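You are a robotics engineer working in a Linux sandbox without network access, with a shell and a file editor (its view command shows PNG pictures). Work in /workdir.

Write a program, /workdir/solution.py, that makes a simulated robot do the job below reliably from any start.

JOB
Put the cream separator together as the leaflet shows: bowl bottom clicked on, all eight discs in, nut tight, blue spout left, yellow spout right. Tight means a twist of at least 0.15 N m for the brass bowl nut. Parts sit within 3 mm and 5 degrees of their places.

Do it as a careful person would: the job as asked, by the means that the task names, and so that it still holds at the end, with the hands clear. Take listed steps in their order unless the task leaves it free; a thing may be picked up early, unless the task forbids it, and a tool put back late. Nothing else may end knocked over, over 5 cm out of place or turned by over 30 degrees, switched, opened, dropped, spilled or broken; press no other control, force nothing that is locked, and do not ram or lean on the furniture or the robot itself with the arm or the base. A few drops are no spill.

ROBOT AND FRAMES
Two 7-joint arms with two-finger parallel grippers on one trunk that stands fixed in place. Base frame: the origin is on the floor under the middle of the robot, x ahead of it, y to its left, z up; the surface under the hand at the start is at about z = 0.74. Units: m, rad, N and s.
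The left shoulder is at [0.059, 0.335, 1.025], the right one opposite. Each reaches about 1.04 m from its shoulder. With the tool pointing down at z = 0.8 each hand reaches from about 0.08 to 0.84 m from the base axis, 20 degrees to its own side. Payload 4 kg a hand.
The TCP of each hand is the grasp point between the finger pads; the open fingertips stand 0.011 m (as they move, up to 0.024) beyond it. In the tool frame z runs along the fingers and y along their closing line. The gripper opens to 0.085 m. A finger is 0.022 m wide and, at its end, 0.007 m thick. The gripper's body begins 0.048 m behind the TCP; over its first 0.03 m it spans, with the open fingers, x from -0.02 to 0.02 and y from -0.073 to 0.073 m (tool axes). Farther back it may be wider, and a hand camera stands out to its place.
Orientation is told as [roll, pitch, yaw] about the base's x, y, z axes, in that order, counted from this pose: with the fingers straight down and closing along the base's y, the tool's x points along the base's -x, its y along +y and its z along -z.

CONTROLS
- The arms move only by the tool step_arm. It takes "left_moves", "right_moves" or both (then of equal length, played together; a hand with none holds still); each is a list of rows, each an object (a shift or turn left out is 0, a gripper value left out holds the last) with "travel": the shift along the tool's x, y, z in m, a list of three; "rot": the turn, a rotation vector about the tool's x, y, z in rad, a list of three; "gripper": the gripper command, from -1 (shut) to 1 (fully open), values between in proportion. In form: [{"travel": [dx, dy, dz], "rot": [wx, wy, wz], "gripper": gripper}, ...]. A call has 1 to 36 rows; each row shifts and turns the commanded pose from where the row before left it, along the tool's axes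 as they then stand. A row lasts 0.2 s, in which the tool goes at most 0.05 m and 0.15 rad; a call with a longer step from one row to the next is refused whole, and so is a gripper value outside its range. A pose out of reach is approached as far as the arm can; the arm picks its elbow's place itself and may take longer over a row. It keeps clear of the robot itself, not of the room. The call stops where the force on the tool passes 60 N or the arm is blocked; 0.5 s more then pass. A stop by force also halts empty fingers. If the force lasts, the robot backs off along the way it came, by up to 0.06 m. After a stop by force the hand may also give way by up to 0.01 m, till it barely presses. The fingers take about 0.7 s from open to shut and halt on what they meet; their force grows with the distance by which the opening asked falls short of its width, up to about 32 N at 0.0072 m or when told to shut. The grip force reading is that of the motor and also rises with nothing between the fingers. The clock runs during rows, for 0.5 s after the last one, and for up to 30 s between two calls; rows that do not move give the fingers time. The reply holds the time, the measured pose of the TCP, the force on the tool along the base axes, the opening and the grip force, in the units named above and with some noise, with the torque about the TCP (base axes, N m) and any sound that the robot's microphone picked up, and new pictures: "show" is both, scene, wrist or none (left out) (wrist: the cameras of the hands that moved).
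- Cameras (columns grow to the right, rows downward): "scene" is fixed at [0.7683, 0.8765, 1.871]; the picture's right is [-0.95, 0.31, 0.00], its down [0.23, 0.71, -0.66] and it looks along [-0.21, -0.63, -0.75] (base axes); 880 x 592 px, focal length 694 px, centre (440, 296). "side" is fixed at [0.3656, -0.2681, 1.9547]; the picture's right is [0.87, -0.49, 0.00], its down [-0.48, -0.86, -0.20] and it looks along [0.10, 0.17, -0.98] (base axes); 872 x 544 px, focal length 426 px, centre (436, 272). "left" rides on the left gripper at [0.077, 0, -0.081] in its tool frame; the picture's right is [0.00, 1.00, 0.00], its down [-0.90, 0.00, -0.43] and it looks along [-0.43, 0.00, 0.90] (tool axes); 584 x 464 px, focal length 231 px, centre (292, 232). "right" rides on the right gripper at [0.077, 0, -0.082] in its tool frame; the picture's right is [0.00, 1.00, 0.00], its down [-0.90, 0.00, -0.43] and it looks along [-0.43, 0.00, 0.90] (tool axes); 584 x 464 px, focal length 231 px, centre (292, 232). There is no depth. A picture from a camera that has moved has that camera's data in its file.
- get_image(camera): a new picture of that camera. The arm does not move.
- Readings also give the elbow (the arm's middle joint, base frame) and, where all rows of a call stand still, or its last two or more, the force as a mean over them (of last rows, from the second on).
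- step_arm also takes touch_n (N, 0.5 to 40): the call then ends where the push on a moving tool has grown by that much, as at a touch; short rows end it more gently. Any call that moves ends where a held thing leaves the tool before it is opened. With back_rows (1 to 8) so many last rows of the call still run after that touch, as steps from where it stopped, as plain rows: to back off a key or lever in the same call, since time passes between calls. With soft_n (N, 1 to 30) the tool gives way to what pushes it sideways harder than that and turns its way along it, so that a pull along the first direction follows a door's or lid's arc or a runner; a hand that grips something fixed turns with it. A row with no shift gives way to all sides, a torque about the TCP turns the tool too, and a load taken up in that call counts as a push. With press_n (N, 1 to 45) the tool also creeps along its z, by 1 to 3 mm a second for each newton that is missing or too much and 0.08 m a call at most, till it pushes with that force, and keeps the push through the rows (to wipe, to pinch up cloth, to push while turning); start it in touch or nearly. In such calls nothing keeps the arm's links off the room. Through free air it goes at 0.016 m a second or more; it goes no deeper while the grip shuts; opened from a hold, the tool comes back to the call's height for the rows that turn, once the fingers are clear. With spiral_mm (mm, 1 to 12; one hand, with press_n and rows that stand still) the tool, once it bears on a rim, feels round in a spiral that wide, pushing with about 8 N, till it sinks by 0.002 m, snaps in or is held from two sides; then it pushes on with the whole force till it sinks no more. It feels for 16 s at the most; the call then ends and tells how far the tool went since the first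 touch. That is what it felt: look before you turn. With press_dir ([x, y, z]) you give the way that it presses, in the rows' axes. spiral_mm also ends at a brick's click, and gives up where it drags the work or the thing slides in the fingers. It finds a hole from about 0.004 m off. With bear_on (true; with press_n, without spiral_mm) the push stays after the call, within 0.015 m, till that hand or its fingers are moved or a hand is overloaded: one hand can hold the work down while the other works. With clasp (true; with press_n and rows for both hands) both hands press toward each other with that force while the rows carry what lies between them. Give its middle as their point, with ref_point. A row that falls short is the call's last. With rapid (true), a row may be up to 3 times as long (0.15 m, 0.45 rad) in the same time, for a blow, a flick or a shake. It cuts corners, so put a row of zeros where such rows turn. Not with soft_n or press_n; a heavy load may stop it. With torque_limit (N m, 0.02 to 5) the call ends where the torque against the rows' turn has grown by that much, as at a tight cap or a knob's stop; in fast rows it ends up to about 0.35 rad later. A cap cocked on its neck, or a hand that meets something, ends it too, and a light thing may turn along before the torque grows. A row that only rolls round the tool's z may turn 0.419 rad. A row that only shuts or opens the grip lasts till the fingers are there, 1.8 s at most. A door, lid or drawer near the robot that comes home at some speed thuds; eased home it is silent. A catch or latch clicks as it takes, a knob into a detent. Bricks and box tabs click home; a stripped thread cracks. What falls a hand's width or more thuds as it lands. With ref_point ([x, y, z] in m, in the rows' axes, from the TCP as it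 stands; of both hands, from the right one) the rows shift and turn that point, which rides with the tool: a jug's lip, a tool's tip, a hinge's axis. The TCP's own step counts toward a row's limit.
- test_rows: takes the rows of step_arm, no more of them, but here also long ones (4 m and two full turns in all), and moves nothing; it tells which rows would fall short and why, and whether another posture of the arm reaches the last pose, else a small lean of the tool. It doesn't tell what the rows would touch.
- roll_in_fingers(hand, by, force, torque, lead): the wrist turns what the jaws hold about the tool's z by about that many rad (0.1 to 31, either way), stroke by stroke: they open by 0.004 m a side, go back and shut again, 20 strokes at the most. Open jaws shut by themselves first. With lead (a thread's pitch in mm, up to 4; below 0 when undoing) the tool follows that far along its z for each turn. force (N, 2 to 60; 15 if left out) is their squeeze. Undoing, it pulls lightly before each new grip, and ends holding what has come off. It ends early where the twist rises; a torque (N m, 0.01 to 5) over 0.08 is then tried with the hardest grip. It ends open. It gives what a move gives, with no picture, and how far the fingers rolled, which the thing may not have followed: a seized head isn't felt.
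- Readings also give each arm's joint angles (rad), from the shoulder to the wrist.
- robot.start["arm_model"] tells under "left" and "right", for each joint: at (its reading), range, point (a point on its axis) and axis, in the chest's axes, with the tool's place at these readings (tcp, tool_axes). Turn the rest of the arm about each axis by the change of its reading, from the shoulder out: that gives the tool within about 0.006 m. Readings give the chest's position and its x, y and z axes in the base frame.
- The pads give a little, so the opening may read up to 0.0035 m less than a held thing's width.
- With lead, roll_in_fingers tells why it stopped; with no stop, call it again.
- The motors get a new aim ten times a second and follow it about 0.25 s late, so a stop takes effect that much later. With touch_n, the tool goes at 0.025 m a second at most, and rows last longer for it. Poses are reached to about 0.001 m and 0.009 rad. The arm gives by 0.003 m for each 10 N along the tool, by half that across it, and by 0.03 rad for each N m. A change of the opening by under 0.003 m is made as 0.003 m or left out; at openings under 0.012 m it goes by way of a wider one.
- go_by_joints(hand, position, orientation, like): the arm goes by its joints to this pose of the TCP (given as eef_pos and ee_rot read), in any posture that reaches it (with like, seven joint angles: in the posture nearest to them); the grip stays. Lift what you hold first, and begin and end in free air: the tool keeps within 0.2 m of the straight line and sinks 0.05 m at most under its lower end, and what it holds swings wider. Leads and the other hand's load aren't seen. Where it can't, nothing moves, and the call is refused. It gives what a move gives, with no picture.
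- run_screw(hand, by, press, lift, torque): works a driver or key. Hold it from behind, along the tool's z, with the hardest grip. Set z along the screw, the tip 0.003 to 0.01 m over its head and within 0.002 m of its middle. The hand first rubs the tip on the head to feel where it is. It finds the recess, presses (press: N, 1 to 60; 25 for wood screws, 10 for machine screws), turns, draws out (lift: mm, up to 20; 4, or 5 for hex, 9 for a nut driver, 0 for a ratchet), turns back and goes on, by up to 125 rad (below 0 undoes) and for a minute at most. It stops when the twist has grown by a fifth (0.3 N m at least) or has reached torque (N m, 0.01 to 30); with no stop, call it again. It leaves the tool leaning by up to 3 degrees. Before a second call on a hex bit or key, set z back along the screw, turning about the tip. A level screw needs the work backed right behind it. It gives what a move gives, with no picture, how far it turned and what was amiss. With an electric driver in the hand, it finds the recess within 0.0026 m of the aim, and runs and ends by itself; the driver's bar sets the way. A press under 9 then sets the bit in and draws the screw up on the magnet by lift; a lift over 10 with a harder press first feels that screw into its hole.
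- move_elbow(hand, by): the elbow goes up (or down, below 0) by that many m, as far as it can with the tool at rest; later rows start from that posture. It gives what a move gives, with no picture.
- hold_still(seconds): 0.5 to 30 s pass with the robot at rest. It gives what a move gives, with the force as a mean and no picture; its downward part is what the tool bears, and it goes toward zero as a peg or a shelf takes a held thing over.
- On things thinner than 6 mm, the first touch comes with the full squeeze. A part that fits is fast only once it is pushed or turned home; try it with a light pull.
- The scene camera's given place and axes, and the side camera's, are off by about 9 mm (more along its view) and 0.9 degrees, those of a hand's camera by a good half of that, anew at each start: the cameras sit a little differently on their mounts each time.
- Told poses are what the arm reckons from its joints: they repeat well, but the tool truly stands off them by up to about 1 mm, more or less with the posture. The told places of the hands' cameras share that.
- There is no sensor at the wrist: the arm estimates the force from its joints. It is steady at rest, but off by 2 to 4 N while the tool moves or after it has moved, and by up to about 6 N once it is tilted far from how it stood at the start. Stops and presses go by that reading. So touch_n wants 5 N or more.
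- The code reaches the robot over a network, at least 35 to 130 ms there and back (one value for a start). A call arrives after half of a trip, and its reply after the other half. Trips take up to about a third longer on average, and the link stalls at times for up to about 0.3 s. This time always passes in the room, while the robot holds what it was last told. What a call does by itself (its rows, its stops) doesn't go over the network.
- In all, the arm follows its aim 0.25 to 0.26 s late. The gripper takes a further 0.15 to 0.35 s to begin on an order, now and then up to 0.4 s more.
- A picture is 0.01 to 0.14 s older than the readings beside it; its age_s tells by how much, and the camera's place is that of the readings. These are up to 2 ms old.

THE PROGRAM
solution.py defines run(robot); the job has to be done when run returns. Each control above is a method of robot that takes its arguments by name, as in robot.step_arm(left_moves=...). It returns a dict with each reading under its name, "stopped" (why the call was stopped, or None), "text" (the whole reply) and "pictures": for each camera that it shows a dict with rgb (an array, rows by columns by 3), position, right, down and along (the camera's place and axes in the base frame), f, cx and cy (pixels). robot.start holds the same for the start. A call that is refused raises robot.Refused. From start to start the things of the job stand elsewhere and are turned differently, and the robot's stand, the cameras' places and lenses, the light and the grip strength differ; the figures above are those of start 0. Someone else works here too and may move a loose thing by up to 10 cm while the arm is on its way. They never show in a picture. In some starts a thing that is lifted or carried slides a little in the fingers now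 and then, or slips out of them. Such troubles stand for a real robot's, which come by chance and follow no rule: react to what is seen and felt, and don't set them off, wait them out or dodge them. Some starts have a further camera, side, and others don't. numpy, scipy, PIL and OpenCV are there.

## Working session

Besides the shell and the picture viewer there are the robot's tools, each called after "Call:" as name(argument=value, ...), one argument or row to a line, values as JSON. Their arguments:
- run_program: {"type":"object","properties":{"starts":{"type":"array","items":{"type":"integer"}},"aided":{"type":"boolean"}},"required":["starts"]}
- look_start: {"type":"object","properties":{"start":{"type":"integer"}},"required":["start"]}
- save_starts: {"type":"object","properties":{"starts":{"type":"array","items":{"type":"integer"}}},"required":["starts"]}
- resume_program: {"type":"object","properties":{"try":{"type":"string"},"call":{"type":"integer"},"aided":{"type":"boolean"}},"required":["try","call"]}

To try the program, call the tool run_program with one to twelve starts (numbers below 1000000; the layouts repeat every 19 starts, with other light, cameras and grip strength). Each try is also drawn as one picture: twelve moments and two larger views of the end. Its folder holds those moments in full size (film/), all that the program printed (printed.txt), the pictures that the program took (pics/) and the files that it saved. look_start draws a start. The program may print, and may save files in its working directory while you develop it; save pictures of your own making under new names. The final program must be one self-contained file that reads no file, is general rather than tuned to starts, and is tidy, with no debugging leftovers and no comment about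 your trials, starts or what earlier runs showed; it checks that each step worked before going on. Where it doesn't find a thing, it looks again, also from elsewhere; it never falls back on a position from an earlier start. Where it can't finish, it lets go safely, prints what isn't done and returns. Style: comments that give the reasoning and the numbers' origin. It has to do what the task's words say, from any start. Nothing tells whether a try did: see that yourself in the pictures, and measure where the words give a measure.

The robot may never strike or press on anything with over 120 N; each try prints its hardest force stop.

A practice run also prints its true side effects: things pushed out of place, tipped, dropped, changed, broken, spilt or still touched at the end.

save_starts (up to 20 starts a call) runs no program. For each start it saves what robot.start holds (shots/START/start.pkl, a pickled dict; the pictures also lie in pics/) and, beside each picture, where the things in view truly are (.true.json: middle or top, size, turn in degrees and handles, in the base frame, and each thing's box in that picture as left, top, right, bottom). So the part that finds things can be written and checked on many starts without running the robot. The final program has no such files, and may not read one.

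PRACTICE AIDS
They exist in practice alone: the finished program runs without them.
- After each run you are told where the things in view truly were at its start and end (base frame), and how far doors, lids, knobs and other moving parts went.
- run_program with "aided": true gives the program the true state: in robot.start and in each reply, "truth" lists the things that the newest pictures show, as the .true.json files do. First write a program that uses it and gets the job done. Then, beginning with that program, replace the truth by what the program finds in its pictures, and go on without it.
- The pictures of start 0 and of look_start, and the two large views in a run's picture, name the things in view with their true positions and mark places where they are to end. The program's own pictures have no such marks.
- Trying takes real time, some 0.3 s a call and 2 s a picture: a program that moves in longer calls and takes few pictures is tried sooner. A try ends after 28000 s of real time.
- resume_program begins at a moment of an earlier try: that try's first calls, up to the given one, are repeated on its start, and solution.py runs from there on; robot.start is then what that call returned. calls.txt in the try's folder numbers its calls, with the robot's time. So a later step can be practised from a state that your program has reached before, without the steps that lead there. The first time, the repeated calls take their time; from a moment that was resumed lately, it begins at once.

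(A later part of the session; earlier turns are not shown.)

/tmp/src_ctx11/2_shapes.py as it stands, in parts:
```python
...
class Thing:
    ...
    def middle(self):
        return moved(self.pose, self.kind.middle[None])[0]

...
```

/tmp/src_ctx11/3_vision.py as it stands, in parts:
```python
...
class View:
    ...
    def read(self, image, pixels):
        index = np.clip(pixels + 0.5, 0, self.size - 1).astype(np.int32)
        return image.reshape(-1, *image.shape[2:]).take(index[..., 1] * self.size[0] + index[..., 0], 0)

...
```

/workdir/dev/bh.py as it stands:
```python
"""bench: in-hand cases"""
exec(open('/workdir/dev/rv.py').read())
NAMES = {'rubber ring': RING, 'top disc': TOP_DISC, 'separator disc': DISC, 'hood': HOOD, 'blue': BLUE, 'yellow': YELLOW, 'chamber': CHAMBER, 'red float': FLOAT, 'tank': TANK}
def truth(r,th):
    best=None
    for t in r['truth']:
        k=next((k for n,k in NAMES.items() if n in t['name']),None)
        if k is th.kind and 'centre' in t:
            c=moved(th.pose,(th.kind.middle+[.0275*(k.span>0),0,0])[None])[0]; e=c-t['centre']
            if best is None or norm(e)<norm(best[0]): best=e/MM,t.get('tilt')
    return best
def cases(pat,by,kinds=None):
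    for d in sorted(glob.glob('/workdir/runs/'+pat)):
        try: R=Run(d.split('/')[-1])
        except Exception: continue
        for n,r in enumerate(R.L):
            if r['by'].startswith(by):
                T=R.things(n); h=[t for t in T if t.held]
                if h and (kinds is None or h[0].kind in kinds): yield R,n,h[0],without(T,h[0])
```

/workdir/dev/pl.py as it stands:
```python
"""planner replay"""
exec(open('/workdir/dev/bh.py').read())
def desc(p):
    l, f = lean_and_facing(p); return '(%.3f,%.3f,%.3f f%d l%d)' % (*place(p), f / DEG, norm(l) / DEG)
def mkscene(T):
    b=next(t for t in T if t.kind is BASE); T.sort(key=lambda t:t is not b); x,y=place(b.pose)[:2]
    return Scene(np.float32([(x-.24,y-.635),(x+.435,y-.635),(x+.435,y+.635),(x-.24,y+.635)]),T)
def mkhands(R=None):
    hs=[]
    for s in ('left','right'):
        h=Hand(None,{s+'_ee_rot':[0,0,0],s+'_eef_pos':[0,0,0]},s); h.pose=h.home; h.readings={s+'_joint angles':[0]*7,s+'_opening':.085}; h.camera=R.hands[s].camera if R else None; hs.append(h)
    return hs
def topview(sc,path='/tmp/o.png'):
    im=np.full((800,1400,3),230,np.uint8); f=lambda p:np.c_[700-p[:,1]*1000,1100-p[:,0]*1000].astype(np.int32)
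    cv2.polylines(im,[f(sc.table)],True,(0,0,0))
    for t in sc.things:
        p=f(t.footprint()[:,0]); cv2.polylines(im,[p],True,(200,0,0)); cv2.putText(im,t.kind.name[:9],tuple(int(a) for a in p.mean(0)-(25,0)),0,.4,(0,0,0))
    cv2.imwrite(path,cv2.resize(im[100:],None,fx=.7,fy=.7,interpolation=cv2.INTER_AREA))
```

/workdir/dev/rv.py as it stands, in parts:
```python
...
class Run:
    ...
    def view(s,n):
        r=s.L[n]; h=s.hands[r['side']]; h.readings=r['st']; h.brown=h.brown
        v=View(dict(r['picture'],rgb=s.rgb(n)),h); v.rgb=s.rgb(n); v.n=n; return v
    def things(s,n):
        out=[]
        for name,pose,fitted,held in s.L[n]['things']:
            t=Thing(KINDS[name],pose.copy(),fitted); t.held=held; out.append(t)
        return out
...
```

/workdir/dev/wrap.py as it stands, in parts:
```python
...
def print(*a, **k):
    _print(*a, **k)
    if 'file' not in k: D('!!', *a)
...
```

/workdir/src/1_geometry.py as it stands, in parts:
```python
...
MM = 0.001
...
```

```bash
cd /workdir; cat > /tmp/v.py <<'EOF'
exec(open('/workdir/dev/pl.py').read())
R=Run('034*121')
S=[n for n,r in enumerate(R.L) if r['by']=='look_at<search']; print(S)
for n in S:
    tr=[(t['centre'],t.get('tilt')) for t in R.L[n]['truth'] if 'separator disc' in t['name'] and t['centre'][2]<.8 and t['centre'][1]<.16]
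    print(n,R.L[n]['side'],R.view(n).eye/MM,tr)
T=R.things(S[-1]); print([(t.kind.name,t.middle[:2]/MM) for t in T if not t.fitted])
EOF
python /tmp/v.py | cut -c1-400
```

```text
[26, 27, 43, 44, 45, 46, 47, 48, 73, 74, 75, 76, 77, 78, 79, 80, 124, 125, 126, 127, 128, 129, 130, 131, 132, 133, 134, 135, 136, 137, 138, 139, 140, 141, 142, 143, 144, 145, 146, 150, 151, 152, 153, 154, 155, 156, 157, 158, 159, 160, 161, 162, 163, 164, 165]
26 left [ 677.3   64.5 1073.5] [([0.363, 0.085, 0.753], 0), ([0.45, 0.086, 0.753], 0)]
27 left [ 668.9   35.2 1074.4] [([0.363, 0.085, 0.753], 0), ([0.45, 0.086, 0.753], 0)]
43 left [ 563.4  141.2 1073.6] [([0.357, 0.083, 0.753], 0), ([0.4, 0.101, 0.763], 21)]
44 right [ 558.6 -204.1 1065.5] [([0.357, 0.083, 0.753], 0), ([0.4, 0.101, 0.763], 21)]
45 left [ 727.5  139.8 1070.1] [([0.357, 0.083, 0.753], 0), ([0.4, 0.101, 0.763], 21)]
46 right [ 725.  -206.  1066.3] [([0.357, 0.083, 0.753], 0), ([0.4, 0.101, 0.763], 21)]
47 left [ 439.5  363.1 1073.6] [([0.357, 0.083, 0.753], 0), ([0.4, 0.101, 0.763], 21)]
48 right [ 786.8 -364.1 1060.5] [([0.357, 0.083, 0.753], 0), ([0.4, 0.101, 0.763], 21)]
73 left [ 549.8   98.6 1074.5] [([0.419, 0.113, 0.753], 0), ([0.524, 0.092, 0.753], 0)]
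74 left [ 538.8   68.4 1073.5] [([0.419, 0.113, 0.753], 0), ([0.524, 0.092, 0.753], 0)]
75 left [ 562.9  140.9 1074.1] [([0.419, 0.113, 0.753], 0), ([0.524, 0.092, 0.753], 0)]
76 left [ 722.6  110.5 1073.6] [([0.419, 0.113, 0.753], 0), ([0.524, 0.092, 0.753], 0)]
77 right [ 561.8 -169.6 1066.1] [([0.419, 0.113, 0.753], 0), ([0.524, 0.092, 0.753], 0)]
78 left [ 445.9  333.7 1073.8] [([0.419, 0.113, 0.753], 0), ([0.524, 0.092, 0.753], 0)]
79 right [ 729.3 -169.4 1066.8] [([0.419, 0.113, 0.753], 0), ([0.524, 0.092, 0.753], 0)]
80 right [ 786.6 -365.2 1058.8] [([0.419, 0.113, 0.753], 0), ([0.524, 0.092, 0.753], 0)]
124 left [ 549.5   99.  1073.3] [([0.524, 0.092, 0.753], 0)]
125 left [ 539.1   69.  1073.1] [([0.524, 0.092, 0.753], 0)]
126 left [ 563.2  141.  1073.4] [([0.524, 0.092, 0.753], 0)]
127 left [ 722.9  111.5 1073.8] [([0.524, 0.092, 0.753], 0)]
128 right [ 561.5 -169.5 1065.5] [([0.524, 0.092, 0.753], 0)]
129 left [ 445.4  333.6 1073.4] [([0.524, 0.092, 0.753], 0)]
130 right [ 729.5 -169.3 1065.5] [([0.524, 0.092, 0.753], 0)]
131 right [ 787.1 -366.8 1059.2] [([0.524, 0.092, 0.753], 0)]
132 left [ 554.2   85.4 1072.9] [([0.524, 0.092, 0.753], 0)]
133 left [ 550.9   75.3 1073.7] [([0.524, 0.092, 0.753], 0)]
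134 left [ 569.8  130.1 1073.8] [([0.524, 0.092, 0.753], 0)]
135 left [ 734.5  118.1 1074.9] [([0.524, 0.092, 0.753], 0)]
136 right [ 571.9 -179.9 1065. ] [([0.524, 0.092, 0.753], 0)]
137 left [ 452.9  343.6 1073.7] [([0.524, 0.092, 0.753], 0)]
138 right [ 738.6 -179.9 1065.7] [([0.524, 0.092, 0.753], 0)]
139 right [ 776.4 -378.4 1058.3] [([0.524, 0.092, 0.753], 0)]
140 left [ 549.7   73.7 1070.4] [([0.524, 0.092, 0.753], 0)]
141 left [ 555.8   86.1 1073.6] [([0.524, 0.092, 0.753], 0)]
142 left [ 568.1  118.4 1074.1] [([0.524, 0.092, 0.753], 0)]
143 left [ 736.6  130.5 1073.6] [([0.524, 0.092, 0.753], 0)]
144 right [ 572.7 -194.1 1067. ] [([0.524, 0.092, 0.753], 0)]
145 left [ 452.1  356.5 1073.9] [([0.524, 0.092, 0.753], 0)]
146 right [ 736.5 -192.6 1066.2] [([0.524, 0.092, 0.753], 0)]
150 right [ 673.6 -412.3 1066.4] [([0.524, 0.092, 0.753], 0)]
151 right [ 678.2 -400.  1066.6] [([0.524, 0.092, 0.753], 0)]
152 right [ 774.7 -384.1 1059.9] [([0.524, 0.092, 0.753], 0)]
153 right [ 739.5 -183.  1067.4] [([0.524, 0.092, 0.753], 0)]
154 right [ 572.1 -181.7 1067.4] [([0.524, 0.092, 0.753], 0)]
155 left [ 733.3  117.7 1074.1] [([0.524, 0.092, 0.753], 0)]
156 left [ 569.5  129.5 1074.2] [([0.524, 0.092, 0.753], 0)]
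157 left [ 451.6  355.9 1074.3] [([0.524, 0.092, 0.753], 0)]
158 right [ 660.4 -418.  1065.9] [([0.524, 0.092, 0.753], 0)]
159 right [ 675.3 -385.8 1066.9] [([0.524, 0.092, 0.753], 0)]
160 right [ 783.2 -368.8 1059.6] [([0.524, 0.092, 0.753], 0)]
161 right [ 730.3 -171.1 1066.2] [([0.524, 0.092, 0.753], 0)]
162 right [ 562.9 -169.8 1066.4] [([0.524, 0.092, 0.753], 0)]
163 left [ 725.9  112.2 1072.4] [([0.524, 0.092, 0.753], 0)]
164 left [ 564.   141.7 1073.8] [([0.524, 0.092, 0.753], 0)]
165 left [ 441.7  363.5 1074.7] [([0.524, 0.092, 0.753], 0)]
[('nut', array([523. ,  95.2])), ('wooden stand', array([388. , -50.6])), ('yellow spout', array([ 399.6, -454.1])), ('float', array([ 544.6, -153.1])), ('float chamber', array([768. , -32.8])), ('tank', array([ 660. , -312.8])), ('leaflet', array([747.6, 284.1])), ('top disc', array([676.9, 247.8])), ('hood', array([554.9, 240.1])), ('wooden rest', array([542.8, 343.4])), ('blue spout', array([ 3
```

```bash
cd /workdir; wc -l src/*.py; ls runs 2>/dev/null | tail -20; ls
```

```text
   129 src/1_geometry.py
   270 src/2_shapes.py
   213 src/3_vision.py
   221 src/4_search.py
   215 src/5_arms.py
   462 src/6_plans.py
   701 src/7_job.py
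  2211 total
030_start112
030_start113
030_start114
030_start115
030_start118
031_start105
032_start108
033_start105
034_start119
034_start120
034_start121
034_start122
034_start123
034_start124
034_start126
034_start129
034_start130
034_start133
034_start135
034_start136
dev
pics
runs
shots
solution.py
src
start0
```

```bash
cd /workdir; cat src/7_job.py
```

```text
# ---------------------------------------------------------------------------------------------
# The job
# ---------------------------------------------------------------------------------------------

# Where the left hand first looks from (x, y, z, facing and lean in degrees); the right one
# mirrors it. All are higher than the leaflet, the highest thing. The last two face sideways,
# which tells a shifted camera from shifted things.
SURVEY = [(0.40, 0.52, 1.05, 20, 10), (0.36, 0.28, 1.04, 0, 10), (0.55, 0.44, 1.05, 15, 25),
          (0.56, 0.18, 1.05, -15, 25), (0.50, -0.02, 1.05, -30, 20), (0.48, 0.0, 1.04, -130, 5),
          (0.48, 0.02, 1.04, 70, 5)]
NUT_TWIST = 0.4  # N m: well over the 0.15 asked for, and the fingers still hold it
THREAD = 1.5  # mm, the pitch of the nut
OFF_AXIS = 1.9 * MM  # the 3 mm that the job allows, less twice the error of seeing it
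OFF_TURN = 3.5 * DEG  # a spout's 5 degrees, less the most that is missed in seeing its turn


@dataclass
class Progress:
    """How far the present step has come."""

    aside: bool = False  # whether the part is only to be put out of the way for now
    placed: Thing = None  # let go in its seat, and not yet found good
    dropped: bool = False  # whether it slipped out over its seat, rather than was let go there
    failures: int = 0  # since the part was last picked up
    remedies: int = 0  # for a part that didn't sit well
    dead_ends: int = 0  # searches that didn't find the part, and plans that found no way
    bias: tuple = (0, 0, 0)  # of the aim, after the part has hung on a rim

    @property
    def strict(self):
        """Whether to insist on a clear sight of the part. A dark one before the dark base gives none."""
        return self.failures < 2


class Job:
    def __init__(self, robot):
        self.robot, readings = robot, dict(robot.start)
        self.hands = [Hand(robot, readings, side) for side in ("left", "right")]
        self.scene = None
        self.missing = []  # things that aren't where they were believed to be
        self.sought = False  # whether all of these have been looked for
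        self.to_do, self.now = list(STEPS), Progress()
        self.tight = False  # the nut
        self.doubts = []  # what is done, but doesn't look right

    # ----- Getting about -----

    def park(self, hand):
        if hand.twisted:  # on the way there the tool turns with the arm, which spares the last joint
            turned = lean_and_facing(hand.pose)[1] + hand.bearing(hand.home) - hand.bearing(hand.pose)
            self.travel(hand, posture(place(hand.home), turned))
            hand.unfold()
        elif norm(place(hand.pose) - place(hand.home)) > 20 * MM:
            self.travel(hand, hand.home)

    def make_way(self, hand):
        """Send the other hand home, and unfold this one if it has to be and can."""
        self.park(*without(self.hands, hand))
        if hand.twisted and hand.load is None:
            self.park(hand)

    def can_follow(self, hand, goals):
        self.make_way(hand)  # the robot counts the other arm as in the way
        return hand.can_follow(goals)

    def go(self, hand, goal):
        """Take the hand to a pose by a way that is clear."""
        self.make_way(hand)
        self.travel(hand, goal)

    def travel(self, hand, goal):
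        way = hand.load and self.scene.low_route(hand, goal)
        if not (way and hand.can_follow(way)):
            way = self.scene.route(hand, hand.pose, goal, hand.opening, hand.load, hand.grip)
        try:
            if way is None:
                raise Trouble(f"no clear way for the {hand.side} hand")
            hand.glide(*way, step=0.03 if hand.load else 0.045)
        except Trouble as trouble:
            if "left the tool" not in str(trouble):
                self.scene.refused.append((hand, goal))
            raise

    def look_at(self, hand, thing, like, distance=0.14):
        """A view of the thing from a pose like the given one; None if the arm gets to none."""
        self.make_way(hand)
        for tool in islice(self.scene.viewpoints(hand, thing, like, distance + 1.2 * thing.kind.bound), 6):
            way = self.scene.route(hand, hand.pose, tool, hand.opening)
            if way and hand.can_follow(way):
                self.travel(hand, tool)
                return hand.look()
        return None

    def look_round(self, hand, thing, like):
        """Views of the thing, more of them each time: the first like that pose, then from the sides."""
        views, sides = [], posture(thing.middle + 0.1 * UP, lean_and_facing(like)[1] + np.array([80, -80]) * DEG)
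        for pose in (like, *sides[np.argsort(hand.strain(sides))]):
            view = self.look_at(hand, thing, pose)
            if view:
                views.append(view)
                yield views
        if not views:
            self.scene.refused.append((hand, like))
            raise Trouble(f"the {hand.side} hand can't get a view of the {thing.kind.name}")

    # ----- Finding things -----

    def survey(self):
        """Take pictures of the whole table."""
        for hand in self.hands:
            hand.unfold()
        views = []
        for hand in self.hands:
            for x, y, z, facing, lean in SURVEY:
                hand.glide(posture((x, hand.sign * y, z), hand.sign * facing * DEG, lean * DEG))
                views.append(hand.look())
            hand.glide(raised(hand.pose, 0.04), hand.home)
        return views

    def take_stock(self, views):
        """Find the table, the things on it, and how the hand cameras truly sit."""
        table = Colours(views).table()
        for hand in self.hands:
            own = [view for view in views if view.hand is hand]
            own.sort(key=lambda view: -view.paints[view.free, PAINTS["green"]].sum(dtype=float))
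            base = next((found for view in own for found in find([BASE], [view], [], table)), None)
            if base is None:
                raise Trouble(f"the {hand.side} camera doesn't show the base")
            adjust([base], own, [0.02, 0.02, 0, 0, 0, 0], reaches=(28, 10, 4, 2), hand=hand)
            for view in own:
                view.mask_fingers()
        table = Colours(views).table()
        wanted = [BASE, LEAFLET, STAND, REST] + [step.kind for step in STEPS]
        things = find(wanted, views, [], table)
        for hand in self.hands:
            marks = [replace(thing) for thing in things if not thing.lies and thing.kind not in (RING, LEAFLET)]
            adjust(marks, [view for view in views if view.hand is hand], [3 * MM, 3 * MM, 0, 0, 0, 0],
                   marks, (4, 2, 1.5, 1.5), hand=hand)
        things += find(wanted, views, things, table)  # the truer mounts may bring out more
        if BASE in wanted:
            raise Trouble("the base isn't to be seen")
        self.scene = Scene(table, things)
        for thing in things:
            thing.fitted = thing.kind is BASE
            settle(thing, best_views(thing, views, 8), things)
        self.missing = [Thing(kind, self.scene.seat(STEPS[0], 0)) for kind in wanted if kind in GRIPS]

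    def search(self):
        """Look for what is missing: first where it was, then all over the table."""
        middle, views, self.sought = self.scene.table.mean(0), [], True
        spots = [np.r_[middle + (corner - middle) * share, TABLE]
                 for corner in self.scene.table for share in (0.25, 0.6)]
        last = place(self.missing[-1].pose) * (1, 1, 0) + TABLE * UP
        for number, spot in enumerate([last, last] + sorted(spots, key=lambda spot: norm(spot - last))):
            hand = min(self.hands, key=lambda hand: norm(spot - hand.shoulder))
            aside = (-1) ** number * (70 - 45 * self.now.dead_ends) * DEG  # each search sees it anew
            facing = np.arctan2(*(spot - hand.shoulder)[1::-1]) + aside
            view = self.look_at(hand, Thing(NUT, frame(origin=spot)), posture(spot, facing, 15 * DEG), 0.3)
            views += [view] if view else []
            if view and len(views) > 1:
                wanted = [thing.kind for thing in self.missing]
                for thing in find(wanted, views, self.scene.things, self.scene.table, fallen=True):
                    thing.strayed = True
                    settle(thing, best_views(thing, views), self.scene.things)
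                    self.scene.things.append(thing)
                    self.missing.remove(next(other for other in self.missing if other.kind is thing.kind))
            if not self.missing:
                return

    def lose(self, thing):
        self.scene.things.remove(thing)
        self.missing.append(thing)
        self.sought = False

    def gone(self, thing, view):
        """Whether the view shows that the thing is no longer where it was."""
        others = self.scene.but(thing)
        points = view.lines(thing, others)[0]
        if len(points) < 3 * FEW or fits(thing, [view], others, slides(thing, 4 * MM, MM)).max() > 0.3:
            return False
        # The black plug may show no edges, as in front of the dark base.
        return thing.kind is not PLUG or view.read(view.paints, view.project(points)[0])[:, PAINTS["table"]].mean() > 128

    def inspect(self, hand, thing, like):
        """Look at the thing from near by and correct its pose; its neighbours must be in place too."""
        views, others, believed = [], self.scene.but(thing), thing.pose
        for views in self.look_round(hand, thing, like):
            thing.pose = believed
            fit = locate(thing, views, others)
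            # One view doesn't tell the height and the tilt.
            level = not (thing.propped or thing.strayed or thing.kind is RING)
            if fit > SURE and (len(views) > 1 or fit > PLAIN and level):
                break
        if fit < (SURE if self.now.strict else FAINT):
            self.lose(thing)
        for other in others:
            if other.kind in GRIPS and not other.fitted and norm(other.middle - thing.middle) < 0.2 \
                    and views[0].read(views[0].free, views[0].project(other.skin)[0]).all() \
                    and self.gone(other, views[0]):
                self.lose(other)
        if self.missing and not self.sought:
            raise Trouble("not where it was: " + ", ".join(thing.kind.name for thing in self.missing))

    def seen_in_fingers(self, hand, view):
        """Correct the grip by the picture: a part may slide along the pads and turn between them."""
        seen = replace(hand.load, pose=view.tool @ inverse(hand.grip.pose))
        pads = view.tool @ shift(z=finger_reach(hand.opening) - 5 * MM)
        slips = [spread(12 * MM, 3 * MM), [0], np.arange(-9, 31, 3) * MM,
                 spread(6 * DEG, 3 * DEG), spread(24 * DEG, 3 * DEG), [0]]
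        freedom, believed = [MM, MM, 0.8 * MM, 2 * DEG, 3 * DEG, DEG], seen.skin
        fit = refit(seen, [view], self.scene.but(hand.load), pads, slips, freedom)
        # The fingers hide much of a small part; a faint fit will do where it bears out the belief.
        if fit < (FAINT if norm(seen.skin - believed).max() < 2.5 * MM else SURE):
            return False
        hand.load.pose, hand.grip = seen.pose, replace(hand.grip, pose=inverse(seen.pose) @ view.tool)
        return True

    def find_separator(self, views, kinds):
        """Correct the separator's place as this arm, standing so, sees its parts of these kinds."""
        parts = [thing for thing in self.scene.fitted() if thing.kind in kinds]
        whole, others = as_one(parts), without(self.scene.things, *parts)
        # A flat or partial view tells less than is known.
        views = [view for view in views if unit(view.eye - whole.middle)[2] > 0.7
                 and view.read(view.free, view.project(whole.skin)[0]).mean() > 0.3]
        seen = replace(whole)
        adjust([seen], views, [1.5 * MM, 1.5 * MM, 0, 0, 0, 0], others, (4, 2, 1.5, 1.5))
        if match(seen, views, others) > 0.3:
            change = seen.pose @ inverse(whole.pose)
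            for thing in self.scene.fitted():
                thing.pose = change @ thing.pose

    # ----- Picking and placing -----

    def choose(self, thing, step, holder=None, to_seat=True):
        """The best leg whose way is clear and within the arm's reach; none if there is none."""
        for margin in MARGINS:
            self.scene.margin = margin
            for leg in Planner(self.scene, thing, step).options(self.hands, holder, to_seat and not self.now.aside):
                hand, grip = leg.hand, replace(leg.grip, pose=inverse(thing.pose) @ leg.start)
                lifted = raised(leg.start, self.scene.lift(thing))
                way = self.scene.route(hand, lifted, raised(leg.end, leg.hover), grip.width, thing, grip)
                lead = [] if holder else [raised(leg.start, 3 * LIFT), leg.start, lifted]
                if way and self.can_follow(hand, lead + way + [leg.end]):
                    return leg
        self.scene.margin = MARGINS[0]
        return None

    def take(self, step):
        """Pick up a part for the step and give the hand that has it; none if it has to be planned anew."""
        for thing in sorted(self.scene.loose(step.kind), key=self.scene.off_axis):
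            leg = self.choose(thing, step)
            if leg:
                break
        else:
            self.lose(thing)  # it may lie otherwise than believed
            self.now.dead_ends += 1
            raise Trouble(f"no way is found to pick up the {step.kind.name}")
        hand, grip, planned = leg.hand, leg.grip, thing.pose
        outward = self.scene.way_in(thing, grip, leg.start)
        self.inspect(hand, thing, leg.start)
        if norm(thing.skin - moved(planned, thing.kind.skin)).max() > 4 * MM:
            return None
        tool = thing.pose @ inverse(planned) @ leg.start
        before, close = frame(origin=np.outer([LIFT, 4 * MM], outward)) @ tool
        hand.set_jaws(grip.gap)
        self.go(hand, before)
        hand.hit(before)
        if self.gone(thing, hand.look()):
            self.lose(thing)
            raise Trouble(f"the {thing.kind.name} has been moved")
        if hand.glide(close, step=0.01, touch_n=15):
            hand.glide(before, step=0.012)
            raise Trouble(f"the fingers met something on the way to the {thing.kind.name}")
        if thing.kind is DISC and grip.width < 30 * MM:
            # Its neck is only 5 mm high, and fingers that have less than all of it ride over it.
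            # So they close in first, and then bear lightly on the shoulder as they shut.
            hand.hit(raised(tool, 3 * MM))
            hand.set_jaws(grip.width + 3.5 * MM)
            hand.glide(raised(tool, -1.3 * MM), step=2 * MM)
        else:
            hand.hit(tool)
        hand.set_jaws(0)
        if not hand.shut_on(grip):
            opening = hand.opening
            hand.set_jaws(grip.gap)
            hand.glide(before, step=0.012)
            raise Trouble(f"the fingers shut to {opening / MM:.0f} mm, which isn't the {thing.kind.name}")
< truncated lines 288-411 >
...efore:
                hand.step([{}] * 6, press_n=force)
        hand.glide(raised(hand.pose, LIFT), step=0.012)

    def sweep(self, thing, seen):
        """Pass the open fingers to and fro just over the bowl's rim, on two lines that cross. They
        push a ring that hangs there off the rim, and miss one that is in its seat."""
        middle, opening = np.r_[seen.middle[:2], TABLE + 83 * MM], 85 * MM  # 2 mm over the rim
        facings = np.arange(24) * 15 * DEG
        for _ in range(2):
            # The lean keeps the palm off the tube, and makes a corner of each pad its lowest point.
            tools = posture(middle, *lattice(facings, np.array([35, 45, 55]) * DEG).T)
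            hand, tool = self.handiest(tools @ shift(11 * MM, 0, -finger_reach(opening)), thing, opening)
            hand.set_jaws(opening)
            self.go(hand, raised(tool, 0.02))
            hand.hit(tool)
            for side in (1, -1):  # 11 mm bring a pad over the inner edge of a seated ring
                hand.glide(tool @ shift(y=side * 11 * MM), step=2 * MM, touch_n=7)
            hand.glide(tool, raised(tool, LIFT), step=0.012)
            facings = lean_and_facing(tool)[1] + np.array([-105, -90, -75, 75, 90, 105]) * DEG

    def stir(self, disc):
        """Take a seated disc by its neck and bear on it in small circles, so that its edge finds the
        inside of the ring. It isn't lifted: at a tilt it would jam on the tube. Tell whether it is there."""
        grip, shares = SEATED_DISC_GRIP, np.arange(1, 36) / 35
        # 1.8 mm take up its play round the tube, whichever way the aim is off; 2.5 mm press with 10 N.
        circles = frame(origin=place(spin(6 * np.pi * shares) @ shift(1.8 * MM, 0, -2.5 * MM * shares)))
        hand, tool = self.handiest(disc.pose @ spin(np.arange(12) * 30 * DEG) @ grip.pose, disc)
        hand.set_jaws(grip.gap)
        self.go(hand, raised(tool, 0.02))
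        hand.hit(raised(tool, 0.01))
        there = hand.glide(tool, step=2 * MM, touch_n=15)
        if not there:
            hand.set_jaws(0)
            there = hand.shut_on(grip)
            if there:
                hand.step(rows_between(np.array([hand.pose, *circles @ hand.pose, raised(hand.pose, -2.5 * MM)])))
            hand.set_jaws(grip.slack)
        hand.glide(raised(hand.pose, 8 * MM), raised(hand.pose, LIFT), step=0.012)
        return there

    def tighten(self, hand, nut):
        """Run the nut down its thread till the wrist feels the twist. One that has got tight too
        high up sits cocked, and is first turned back."""
        turns, self.tight = [-1] * self.tight + [2] * 4, False  # the thread is five turns long
        for count in turns:
            if hand.load is None:
                # The fingertips may sink by two turns' lead in a call, and must stay clear of the hood.
                tips = place(nut.pose) + (2 + 2 * THREAD) * MM * UP
                tool = posture(tips + finger_reach(29.4 * MM) * UP, lean_and_facing(hand.pose)[1])
                if norm(place(tool) - place(hand.pose)) > 10 * MM:
                    hand, tool = self.handiest(tool @ spin(np.arange(12) * 30 * DEG), nut)
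                    hand.set_jaws(43 * MM)
                    self.go(hand, raised(tool, LIFT))
                hand.hit(tool)
            hand.load = hand.grip = None
            stop = hand.call("roll_in_fingers", hand=hand.side, by=2 * np.pi * count, force=15,
                             torque=NUT_TWIST if count > 0 else 2 * NUT_TWIST, lead=np.sign(count) * THREAD)
            if stop and count > 0:
                break
        hand.glide(raised(hand.pose, LIFT), step=0.012)
        if "torque asked for" not in stop:
            raise Trouble(f"the nut didn't get tight: {stop}")
        self.tight = True

    def sight(self, hand, step):
        """Look at a spout from just outside its pipe. Give it, and how far it is turned from its place."""
        spout = self.scene.seated(step.kind)
        self.travel(hand, spout.pose @ PIPE_GRIPS[step.kind].pose @ shift(z=-2 * LIFT))
        views, others = [hand.look()], self.scene.but(spout)
        adjust([spout], views, [1.5 * MM, 1.5 * MM, 0, 0, 0, 0], others, (4, 2, 1.5, 1.5))
        if fit_of(spout, views, others) < FAINT:
            raise Trouble(f"the {step.kind.name}'s pipe isn't seen")
        return spout, wrap(heading(spout.pose) - step.facing * DEG)

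    def turn_spout(self, hand, step):
        """Take a spout's pipe loosely between the fingers, turn it to its place, and keep it there."""
        (spout, turned), grip = self.sight(hand, step), PIPE_GRIPS[step.kind]
        if hand.glide(spout.pose @ grip.pose @ shift(z=-4 * MM), step=0.01, touch_n=10):
            raise Trouble(f"the fingers met something on the way to the {step.kind.name}'s pipe")
        hand.hit(spout.pose @ grip.pose)
        hand.set_jaws(grip.width + 2 * MM)  # a squeeze would tilt the spout, and all that is on it
        spout.pose = spout.pose @ spin(-turned)
        hand.glide(spout.pose @ grip.pose, step=2 * MM)
        hand.hit(spout.pose @ grip.pose)

    def true_up(self):
        """Turn the spouts back where letting go of the parts above has turned them. Each hand takes
        the pipe on its side, so that one spout doesn't drag the other."""
        pairs, gap = list(zip(self.hands, [step for step in STEPS if step.facing])), PIPE_GRIPS[BLUE].gap
        self.now = Progress()
        for hand in self.hands:
            self.park(hand)
            hand.set_jaws(gap)
        for tries in range(4):
            try:
                if all(abs(self.sight(*pair)[1]) < OFF_TURN for pair in pairs):
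                    break
                for pair in pairs if tries < 3 else ():
                    self.turn_spout(*pair)
            except Trouble as trouble:
                print(f"spouts: {trouble}")
            for hand in self.hands[::-1]:
                hand.set_jaws(gap)
                if self.scene.room(hand.pose, gap) < 15 * MM:
                    hand.glide(hand.pose @ shift(z=-2 * LIFT), step=0.012)
        else:
            self.doubts.append("turn of the spouts")
        # The tank rides on them, and may have been shaken.
        if tries and not self.check(self.scene.seated(TANK), STEPS[-2])[1]:
            self.doubts.append("seat of the tank")

    # ----- The steps -----

    def nearest(self, thing):
        return min(self.hands, key=lambda hand: norm(place(hand.pose) - thing.middle))

    def check(self, thing, step):
        """Look at a part in its seat. Give it as it is seen, if it is, and whether it sits well."""
        hand, others = self.nearest(thing), self.scene.but(thing)
        like = posture(place(hand.pose), lean_and_facing(hand.pose)[1]) if step is FIRST_DISC else hand.pose
        offsets = [spread(2 * MM, 2 * MM)] * 2 + [np.arange(-2, 11, 2) * MM] + [spread(12 * DEG, 3 * DEG)] * 2 + [[0]]
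        freedom = [1.5 * MM, 1.5 * MM, 2 * MM, 4 * DEG, 4 * DEG, 5 * DEG * thing.aimed]
        for views in self.look_round(hand, thing, like):
            if thing.kind in (BLUE, YELLOW) or step is FIRST_DISC:  # the bowl shows well, and marks the axis
                self.find_separator(views, [BOTTOM, HOOD, NUT])
            seen = replace(thing)
            refit(seen, views, others, thing.pose, offsets, freedom)
            fit, turned = fit_of(seen, views, others), heading(inverse(thing.pose) @ seen.pose)
            # The seats centre the parts, so one that is amiss hangs on a rim, 5 mm high or more on
            # one side.
            good = fit > SURE and (seen.skin - thing.skin)[:, 2].max() < 3.5 * MM \
                and abs(turned) * thing.aimed < OFF_TURN
            if good and len(views) > 1:  # one view hides a tilt toward the camera
                break
        there = fit > SURE
        if there and self.now.dropped and thing.kind is not DISC:
            there = present(thing if good else seen, views, others)
        elif good and self.now.dropped:  # a disc looks just like the one under it, and has to be felt for
            there = self.stir(thing)
        if not there:
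            return None, False
        hung = step is FIRST_DISC and hanging(thing, views, others)
        return hung or seen, good and not hung

    def release(self, thing, step, dropped=False):
        thing.pose, thing.fitted = self.scene.seat(step, step.seat), True
        self.now.placed, self.now.dropped = thing, dropped

    def bring(self, step):
        """Go on with bringing the step's part to its seat; tell whether it has been set down instead."""
        hand = next((hand for hand in self.hands if hand.load), None)
        if hand is None:
            if self.missing and not (self.sought and self.scene.loose(step.kind)):
                self.search()
                self.now.dead_ends += not self.scene.loose(step.kind)
                return False
            hand, self.now.failures = self.take(step), 0
            if hand is None:
                return False
        thing = hand.load
        leg = self.choose(thing, step, hand, to_seat=self.now.failures < 4)
        if leg is None:
            self.put_back(hand)
            self.now.dead_ends += 1
            raise Trouble(f"no way is found to carry the {step.kind.name} on")
        if leg.rest is not None:
            self.set_down(hand, leg)
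            return True
        self.insert(hand, leg, step)
        self.release(thing, step)
        if step.kind is NUT:
            self.tighten(hand, thing)
        else:
            self.let_go(hand, hand.grip.slack)
            hand.glide(raised(hand.pose, 8 * MM), raised(hand.pose, LIFT), step=0.012)
        return False

    def mend(self, step, thing, seen):
        """Do what helps a part that doesn't sit well. Most are taken up again."""
        if step.kind is RING:
            self.sweep(thing, seen)
        elif step is FIRST_DISC:
            if self.now.remedies > 2:  # it may be the ring that hangs
                self.sweep(thing, seen)
            self.stir(thing)
        elif step.kind is NUT:
            if not self.tight:  # the bowl turns with the nut if it has come off its catch
                self.click(seen)
            self.tighten(self.nearest(thing), thing)
        else:
            thing.pose, thing.fitted, thing.propped, self.now.placed = seen.pose, False, True, None

    def finish(self, step):
        """Check the part that was let go, and mend what is amiss; tell whether the step is done."""
        thing = self.now.placed
        thing.pose = self.scene.seat(step, step.seat)
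        seen, good = self.check(thing, step)
        fast = {BOTTOM: self.clicks > 0, NUT: self.tight}.get(step.kind)
        if seen is None and not fast:
            self.now.placed = None
            self.lose(thing)
            raise Trouble(f"the {step.kind.name} isn't seen in its seat")
        if step.kind is NUT:
            good = fast and (good or self.now.remedies > 0)
        if step.kind is RING or step is FIRST_DISC:  # they often hang, by too little to be sure of seeing it
            good = good and self.now.remedies > 0
        if good and step.host:
            thing.pose = shift(*seen.middle[:2], thing.pose[2, 3]) @ spin(heading(seen.pose))
            if self.scene.off_axis(thing) > OFF_AXIS and self.now.remedies < 2 and step.kind is not PLUG:
                good, self.now.bias = False, self.now.bias - 0.6 * self.scene.offset(thing)
        if not good and self.now.remedies < {BOTTOM: 0 if fast else 4, NUT: 2}.get(step.kind, 4):
            self.now.remedies += 1
            self.mend(step, thing, seen)
            return False
        if step.kind is BOTTOM and not fast:
            self.click(seen)
            if not self.clicks:
                raise Trouble("the bowl bottom didn't click")
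        if not good:
            self.doubts.append(f"seat of the {step.kind.name}")
        return True

    def recover(self, step):
        """After trouble: see what the fingers still hold, and take them into free air."""
        self.now.failures += 1
        for hand in self.hands:
            load = hand.load
            if load is not None:
                hand.call("hold_still", seconds=1.0)
                if not hand.shut_on(hand.grip) and hand.opening < hand.grip.width:
                    hand.load = hand.grip = None
                    if self.scene.off_axis(load) < 6 * MM:  # it may have fallen into its seat
                        self.release(load, step, dropped=True)
                    else:
                        self.lose(load)
                    hand.set_jaws(30 * MM)
            elif hand.opening > 0.5 * MM and hand.reading("finger_force") > 10:  # they have got hold of something
                hand.set_jaws(max(hand.opening + 10 * MM, 12.5 * MM))
            if hand.load is not None:
                hand.glide(raised(hand.pose, self.scene.lift(load)), step=0.012)
            elif self.scene.room(hand.pose, hand.opening) < 8 * MM or hand.pose[2, 3] < TABLE + 0.06:
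                hand.glide(self.scene.retreat(hand.pose, hand.opening), step=0.012)

    def do(self, step, aside=False):
        """Carry the step through, or only put its part aside; tell whether that worked."""
        troubled, self.now = False, Progress(aside)
        for _ in range(30):
            if self.now.dead_ends > 3:
                break
            try:
                if troubled:
                    self.recover(step)
                troubled = False
                if self.finish(step) if self.now.placed else self.bring(step) and aside:
                    return True
            except Trouble as trouble:
                print(f"{step.kind.name}: {trouble}")
                troubled = True
        return False

    def assemble(self):
        self.take_stock(self.survey())
        while self.to_do:
            step = self.to_do[0]
            for later in hemmed_in(self.scene, self.to_do, self.hands) if step.kind is BLUE else ():
                self.do(later, aside=True)
            if not self.do(step):
                raise Trouble(f"the {step.kind.name} couldn't be put in")
            self.to_do.pop(0)
        self.true_up()

    def leave(self):
        """Put down whatever is still held, and take the hands away."""
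        for hand in sorted(self.hands, key=lambda hand: hand.load is None) if self.scene else ():
            try:
                if hand.load is not None:
                    self.put_back(hand)
                self.park(hand)
            except Trouble as trouble:
                print(f"The {hand.side} hand stays where it is: {trouble}")


def run(robot):
    job = Job(robot)
    try:
        job.assemble()
        print("The separator is put together.", *(f"The {what} may be amiss." for what in job.doubts))
    except Trouble as trouble:
        print(f"Gave up: {trouble}. Not done: " + ", ".join(step.kind.name for step in job.to_do))
    job.leave()
```

```bash
cd /workdir; sed -n 286,414p src/7_job.py
```

```text
            hand.glide(before, step=0.012)
            raise Trouble(f"the fingers shut to {opening / MM:.0f} mm, which isn't the {thing.kind.name}")
        hand.load, hand.grip, hand.taken_at = thing, replace(grip, pose=inverse(thing.pose) @ tool), tool
        thing.propped = thing.strayed = False
        hand.glide(raised(tool, self.scene.lift(thing)), step=0.012)
        if not self.seen_in_fingers(hand, hand.look()) and self.now.strict:
            self.put_back(hand)
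            self.lose(thing)
            raise Trouble(f"the {thing.kind.name} isn't seen in the fingers")
        return hand

    def let_go(self, hand, opening):
        hand.load = hand.grip = None
        hand.set_jaws(opening)

    def put_back(self, hand):
        """Put whatever the fingers hold where they took it."""
        over = raised(hand.taken_at, self.scene.lift(Thing(hand.load.kind, hand.taken_at @ inverse(hand.grip.pose))))
        if norm(place(over) - place(hand.pose)) > 20 * MM:
            self.go(hand, over)
        self.lower(hand, hand.taken_at)
        self.let_go(hand, hand.grip.gap)
        hand.glide(raised(hand.pose, LIFT), step=0.012)

    def lower(self, hand, tool):
        """Go down to the tool pose; tell whether something was met first."""
        # 2 mm a row keeps the push under 10 N more, though a stop comes a quarter second late.
        for goal, row in ((raised(tool, 10 * MM), 4 * MM), (tool, 2 * MM)):
            if hand.pose[2, 3] > goal[2, 3] and hand.glide(goal, step=row, touch_n=7):
                return True
        return False

    def set_down(self, hand, leg):
        """Put the load on the table where the leg ends."""
        load, goal = hand.load, leg.end @ inverse(hand.grip.pose)
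        self.go(hand, raised(leg.end, LIFT))
        self.seen_in_fingers(hand, hand.look())
        tool = goal @ hand.grip.pose
        hand.hit(raised(tool, LIFT / 2))
        self.lower(hand, raised(tool, -2 * MM))
        hand.glide(raised(hand.pose, 1.5 * MM))  # fingers that press would drag it as they open
        load.pose = leg.rest
        self.let_go(hand, hand.grip.gap)
        back = raised(hand.pose @ shift(z=-1.5 * LIFT), 5 * MM)  # from under a part that falls upright
        hand.glide(back, raised(back, LIFT), step=0.008)

    def aim(self, hand, step, axes, height):
        """See the load and its host in one picture, and bring the load so high over its seat.
        Give the tool's pose for the end of the way down."""
        view = hand.look()
        if not self.seen_in_fingers(hand, view):
            raise Trouble(f"the {step.kind.name} isn't seen in the fingers")
        self.find_separator([view], [BASE, *GRIPS] if step.host in (None, BASE) else [step.host])
        tool = frame(axes, place(self.scene.seat(step, step.stop)) + self.now.bias) @ hand.grip.pose
        if norm(rotation_vector(inverse(view.tool) @ tool)) > 6 * DEG:
            raise Trouble(f"the {step.kind.name} has turned in the fingers")
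        hand.hit(raised(tool, height))
        return tool

    def sink(self, hand, step, tool):
        """Lower the load to the tool pose. Where it bears on a rim, feel round till it goes in."""
        high = np.inf
        for _ in range(6):
            before, touched = high, self.lower(hand, raised(tool, -step.press * MM))
            high = hand.pose[2, 3] - tool[2, 3]
            if touched and before - 2 * MM < high > 3.5 * MM:  # a first touch may be the reading's noise
                hand.step([{}] * 2, press_n=8, spiral_mm=4, press_dir=(-hand.pose[2, :3]).tolist())
                if hand.pose[2, 3] - tool[2, 3] > high - 1.5 * MM:
                    break
                high = hand.pose[2, 3] - tool[2, 3]
                tool = raised(frame(tool[:3, :3], place(hand.pose)), -high)
            if high < 3.5 * MM:
                return
        raise Trouble(f"the {step.kind.name} stays {high / MM:.0f} mm too high")

    def insert(self, hand, leg, step):
        """Carry the load over its seat, lower it in, and see that it is there."""
        load, goal = hand.load, leg.end @ inverse(hand.grip.pose)
        # From a little to the side, the load doesn't hide its seat from the camera. The later discs
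        # need less care than that, as the tube guides them.
        hover = raised(leg.end, leg.hover)
        away = unit((place(goal) - place(hover @ hand.camera)) * (1, 1, 0))
        for share in (0,) if step.kind is DISC and step is not FIRST_DISC else (1, 0.5, 0):
            aside = shift(*away * share * (load.kind.radius + 15 * MM)) @ hover
            if hand.strain(aside) < 2 and self.scene.room(aside, hand.opening, load, hand.grip) > 5 * MM:
                break
        self.go(hand, aside)
        tool = self.aim(hand, step, goal[:3, :3], leg.hover)
        if step.kind is RING:  # it has 1 mm of play in the bowl, so it is aimed again from close by
            self.lower(hand, raised(tool, 8 * MM))
            tool = self.aim(hand, step, goal[:3, :3], 8 * MM)
        self.sink(hand, step, tool)
        grip, strict = hand.grip, self.now.strict
        seen = self.seen_in_fingers(hand, hand.look())
        if (strict and not seen) or norm(place(load.pose) - place(self.scene.seat(step, step.stop))) > 5 * MM:
            hand.grip = grip  # the seat's edges may have misled; a look in free air will tell
            raise Trouble(f"the {step.kind.name} isn't seen to have reached its seat")
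        if strict and step.kind in (YELLOW, CHAMBER, TANK) and tilt(load.pose) > 2 * DEG:
            # Such a part tilts in the fingers when it hangs, without a force to be felt.
            self.now.bias = self.now.bias + MM * unit(axis(load.pose) * (1, 1, 0))
            raise Trouble(f"the {step.kind.name} hangs on the rim")

    # ----- Making fast -----

    def handiest(self, tools, thing, opening=0):
        """Of the tool poses at the thing: the hand and the pose that suit best."""
        def cost(choice):
            room = self.scene.room(raised(choice[1], np.array([0, 0.02])), opening, thing)
            return self.scene.strain(choice[0], raised(choice[1], 0.02)) + 9 * ramp(room, 3 * MM, 0)

        return min(product(self.hands, tools), key=cost)

    @property
    def clicks(self):
        return sum(hand.heard.count("snap") for hand in self.hands)

    def click(self, thing):
        """Press the bowl bottom's tube, or the nut on it, with shut fingertips till the catch is heard."""
        end, before = moved(thing.pose, UP[None] * thing.kind.height)[0] + finger_reach(0) * UP, self.clicks
        hand, tool = self.handiest(posture(end, np.arange(12) * 30 * DEG), thing)
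        hand.set_jaws(0)
        self.go(hand, raised(tool, 0.02))
        hand.hit(raised(tool, 0.01))
        hand.glide(raised(tool, -4 * MM), step=2 * MM, touch_n=7)
        for force in (20, 30, 38, 45):
            if self.clicks == before:
                hand.step([{}] * 6, press_n=force)
        hand.glide(raised(hand.pose, LIFT), step=0.012)
```

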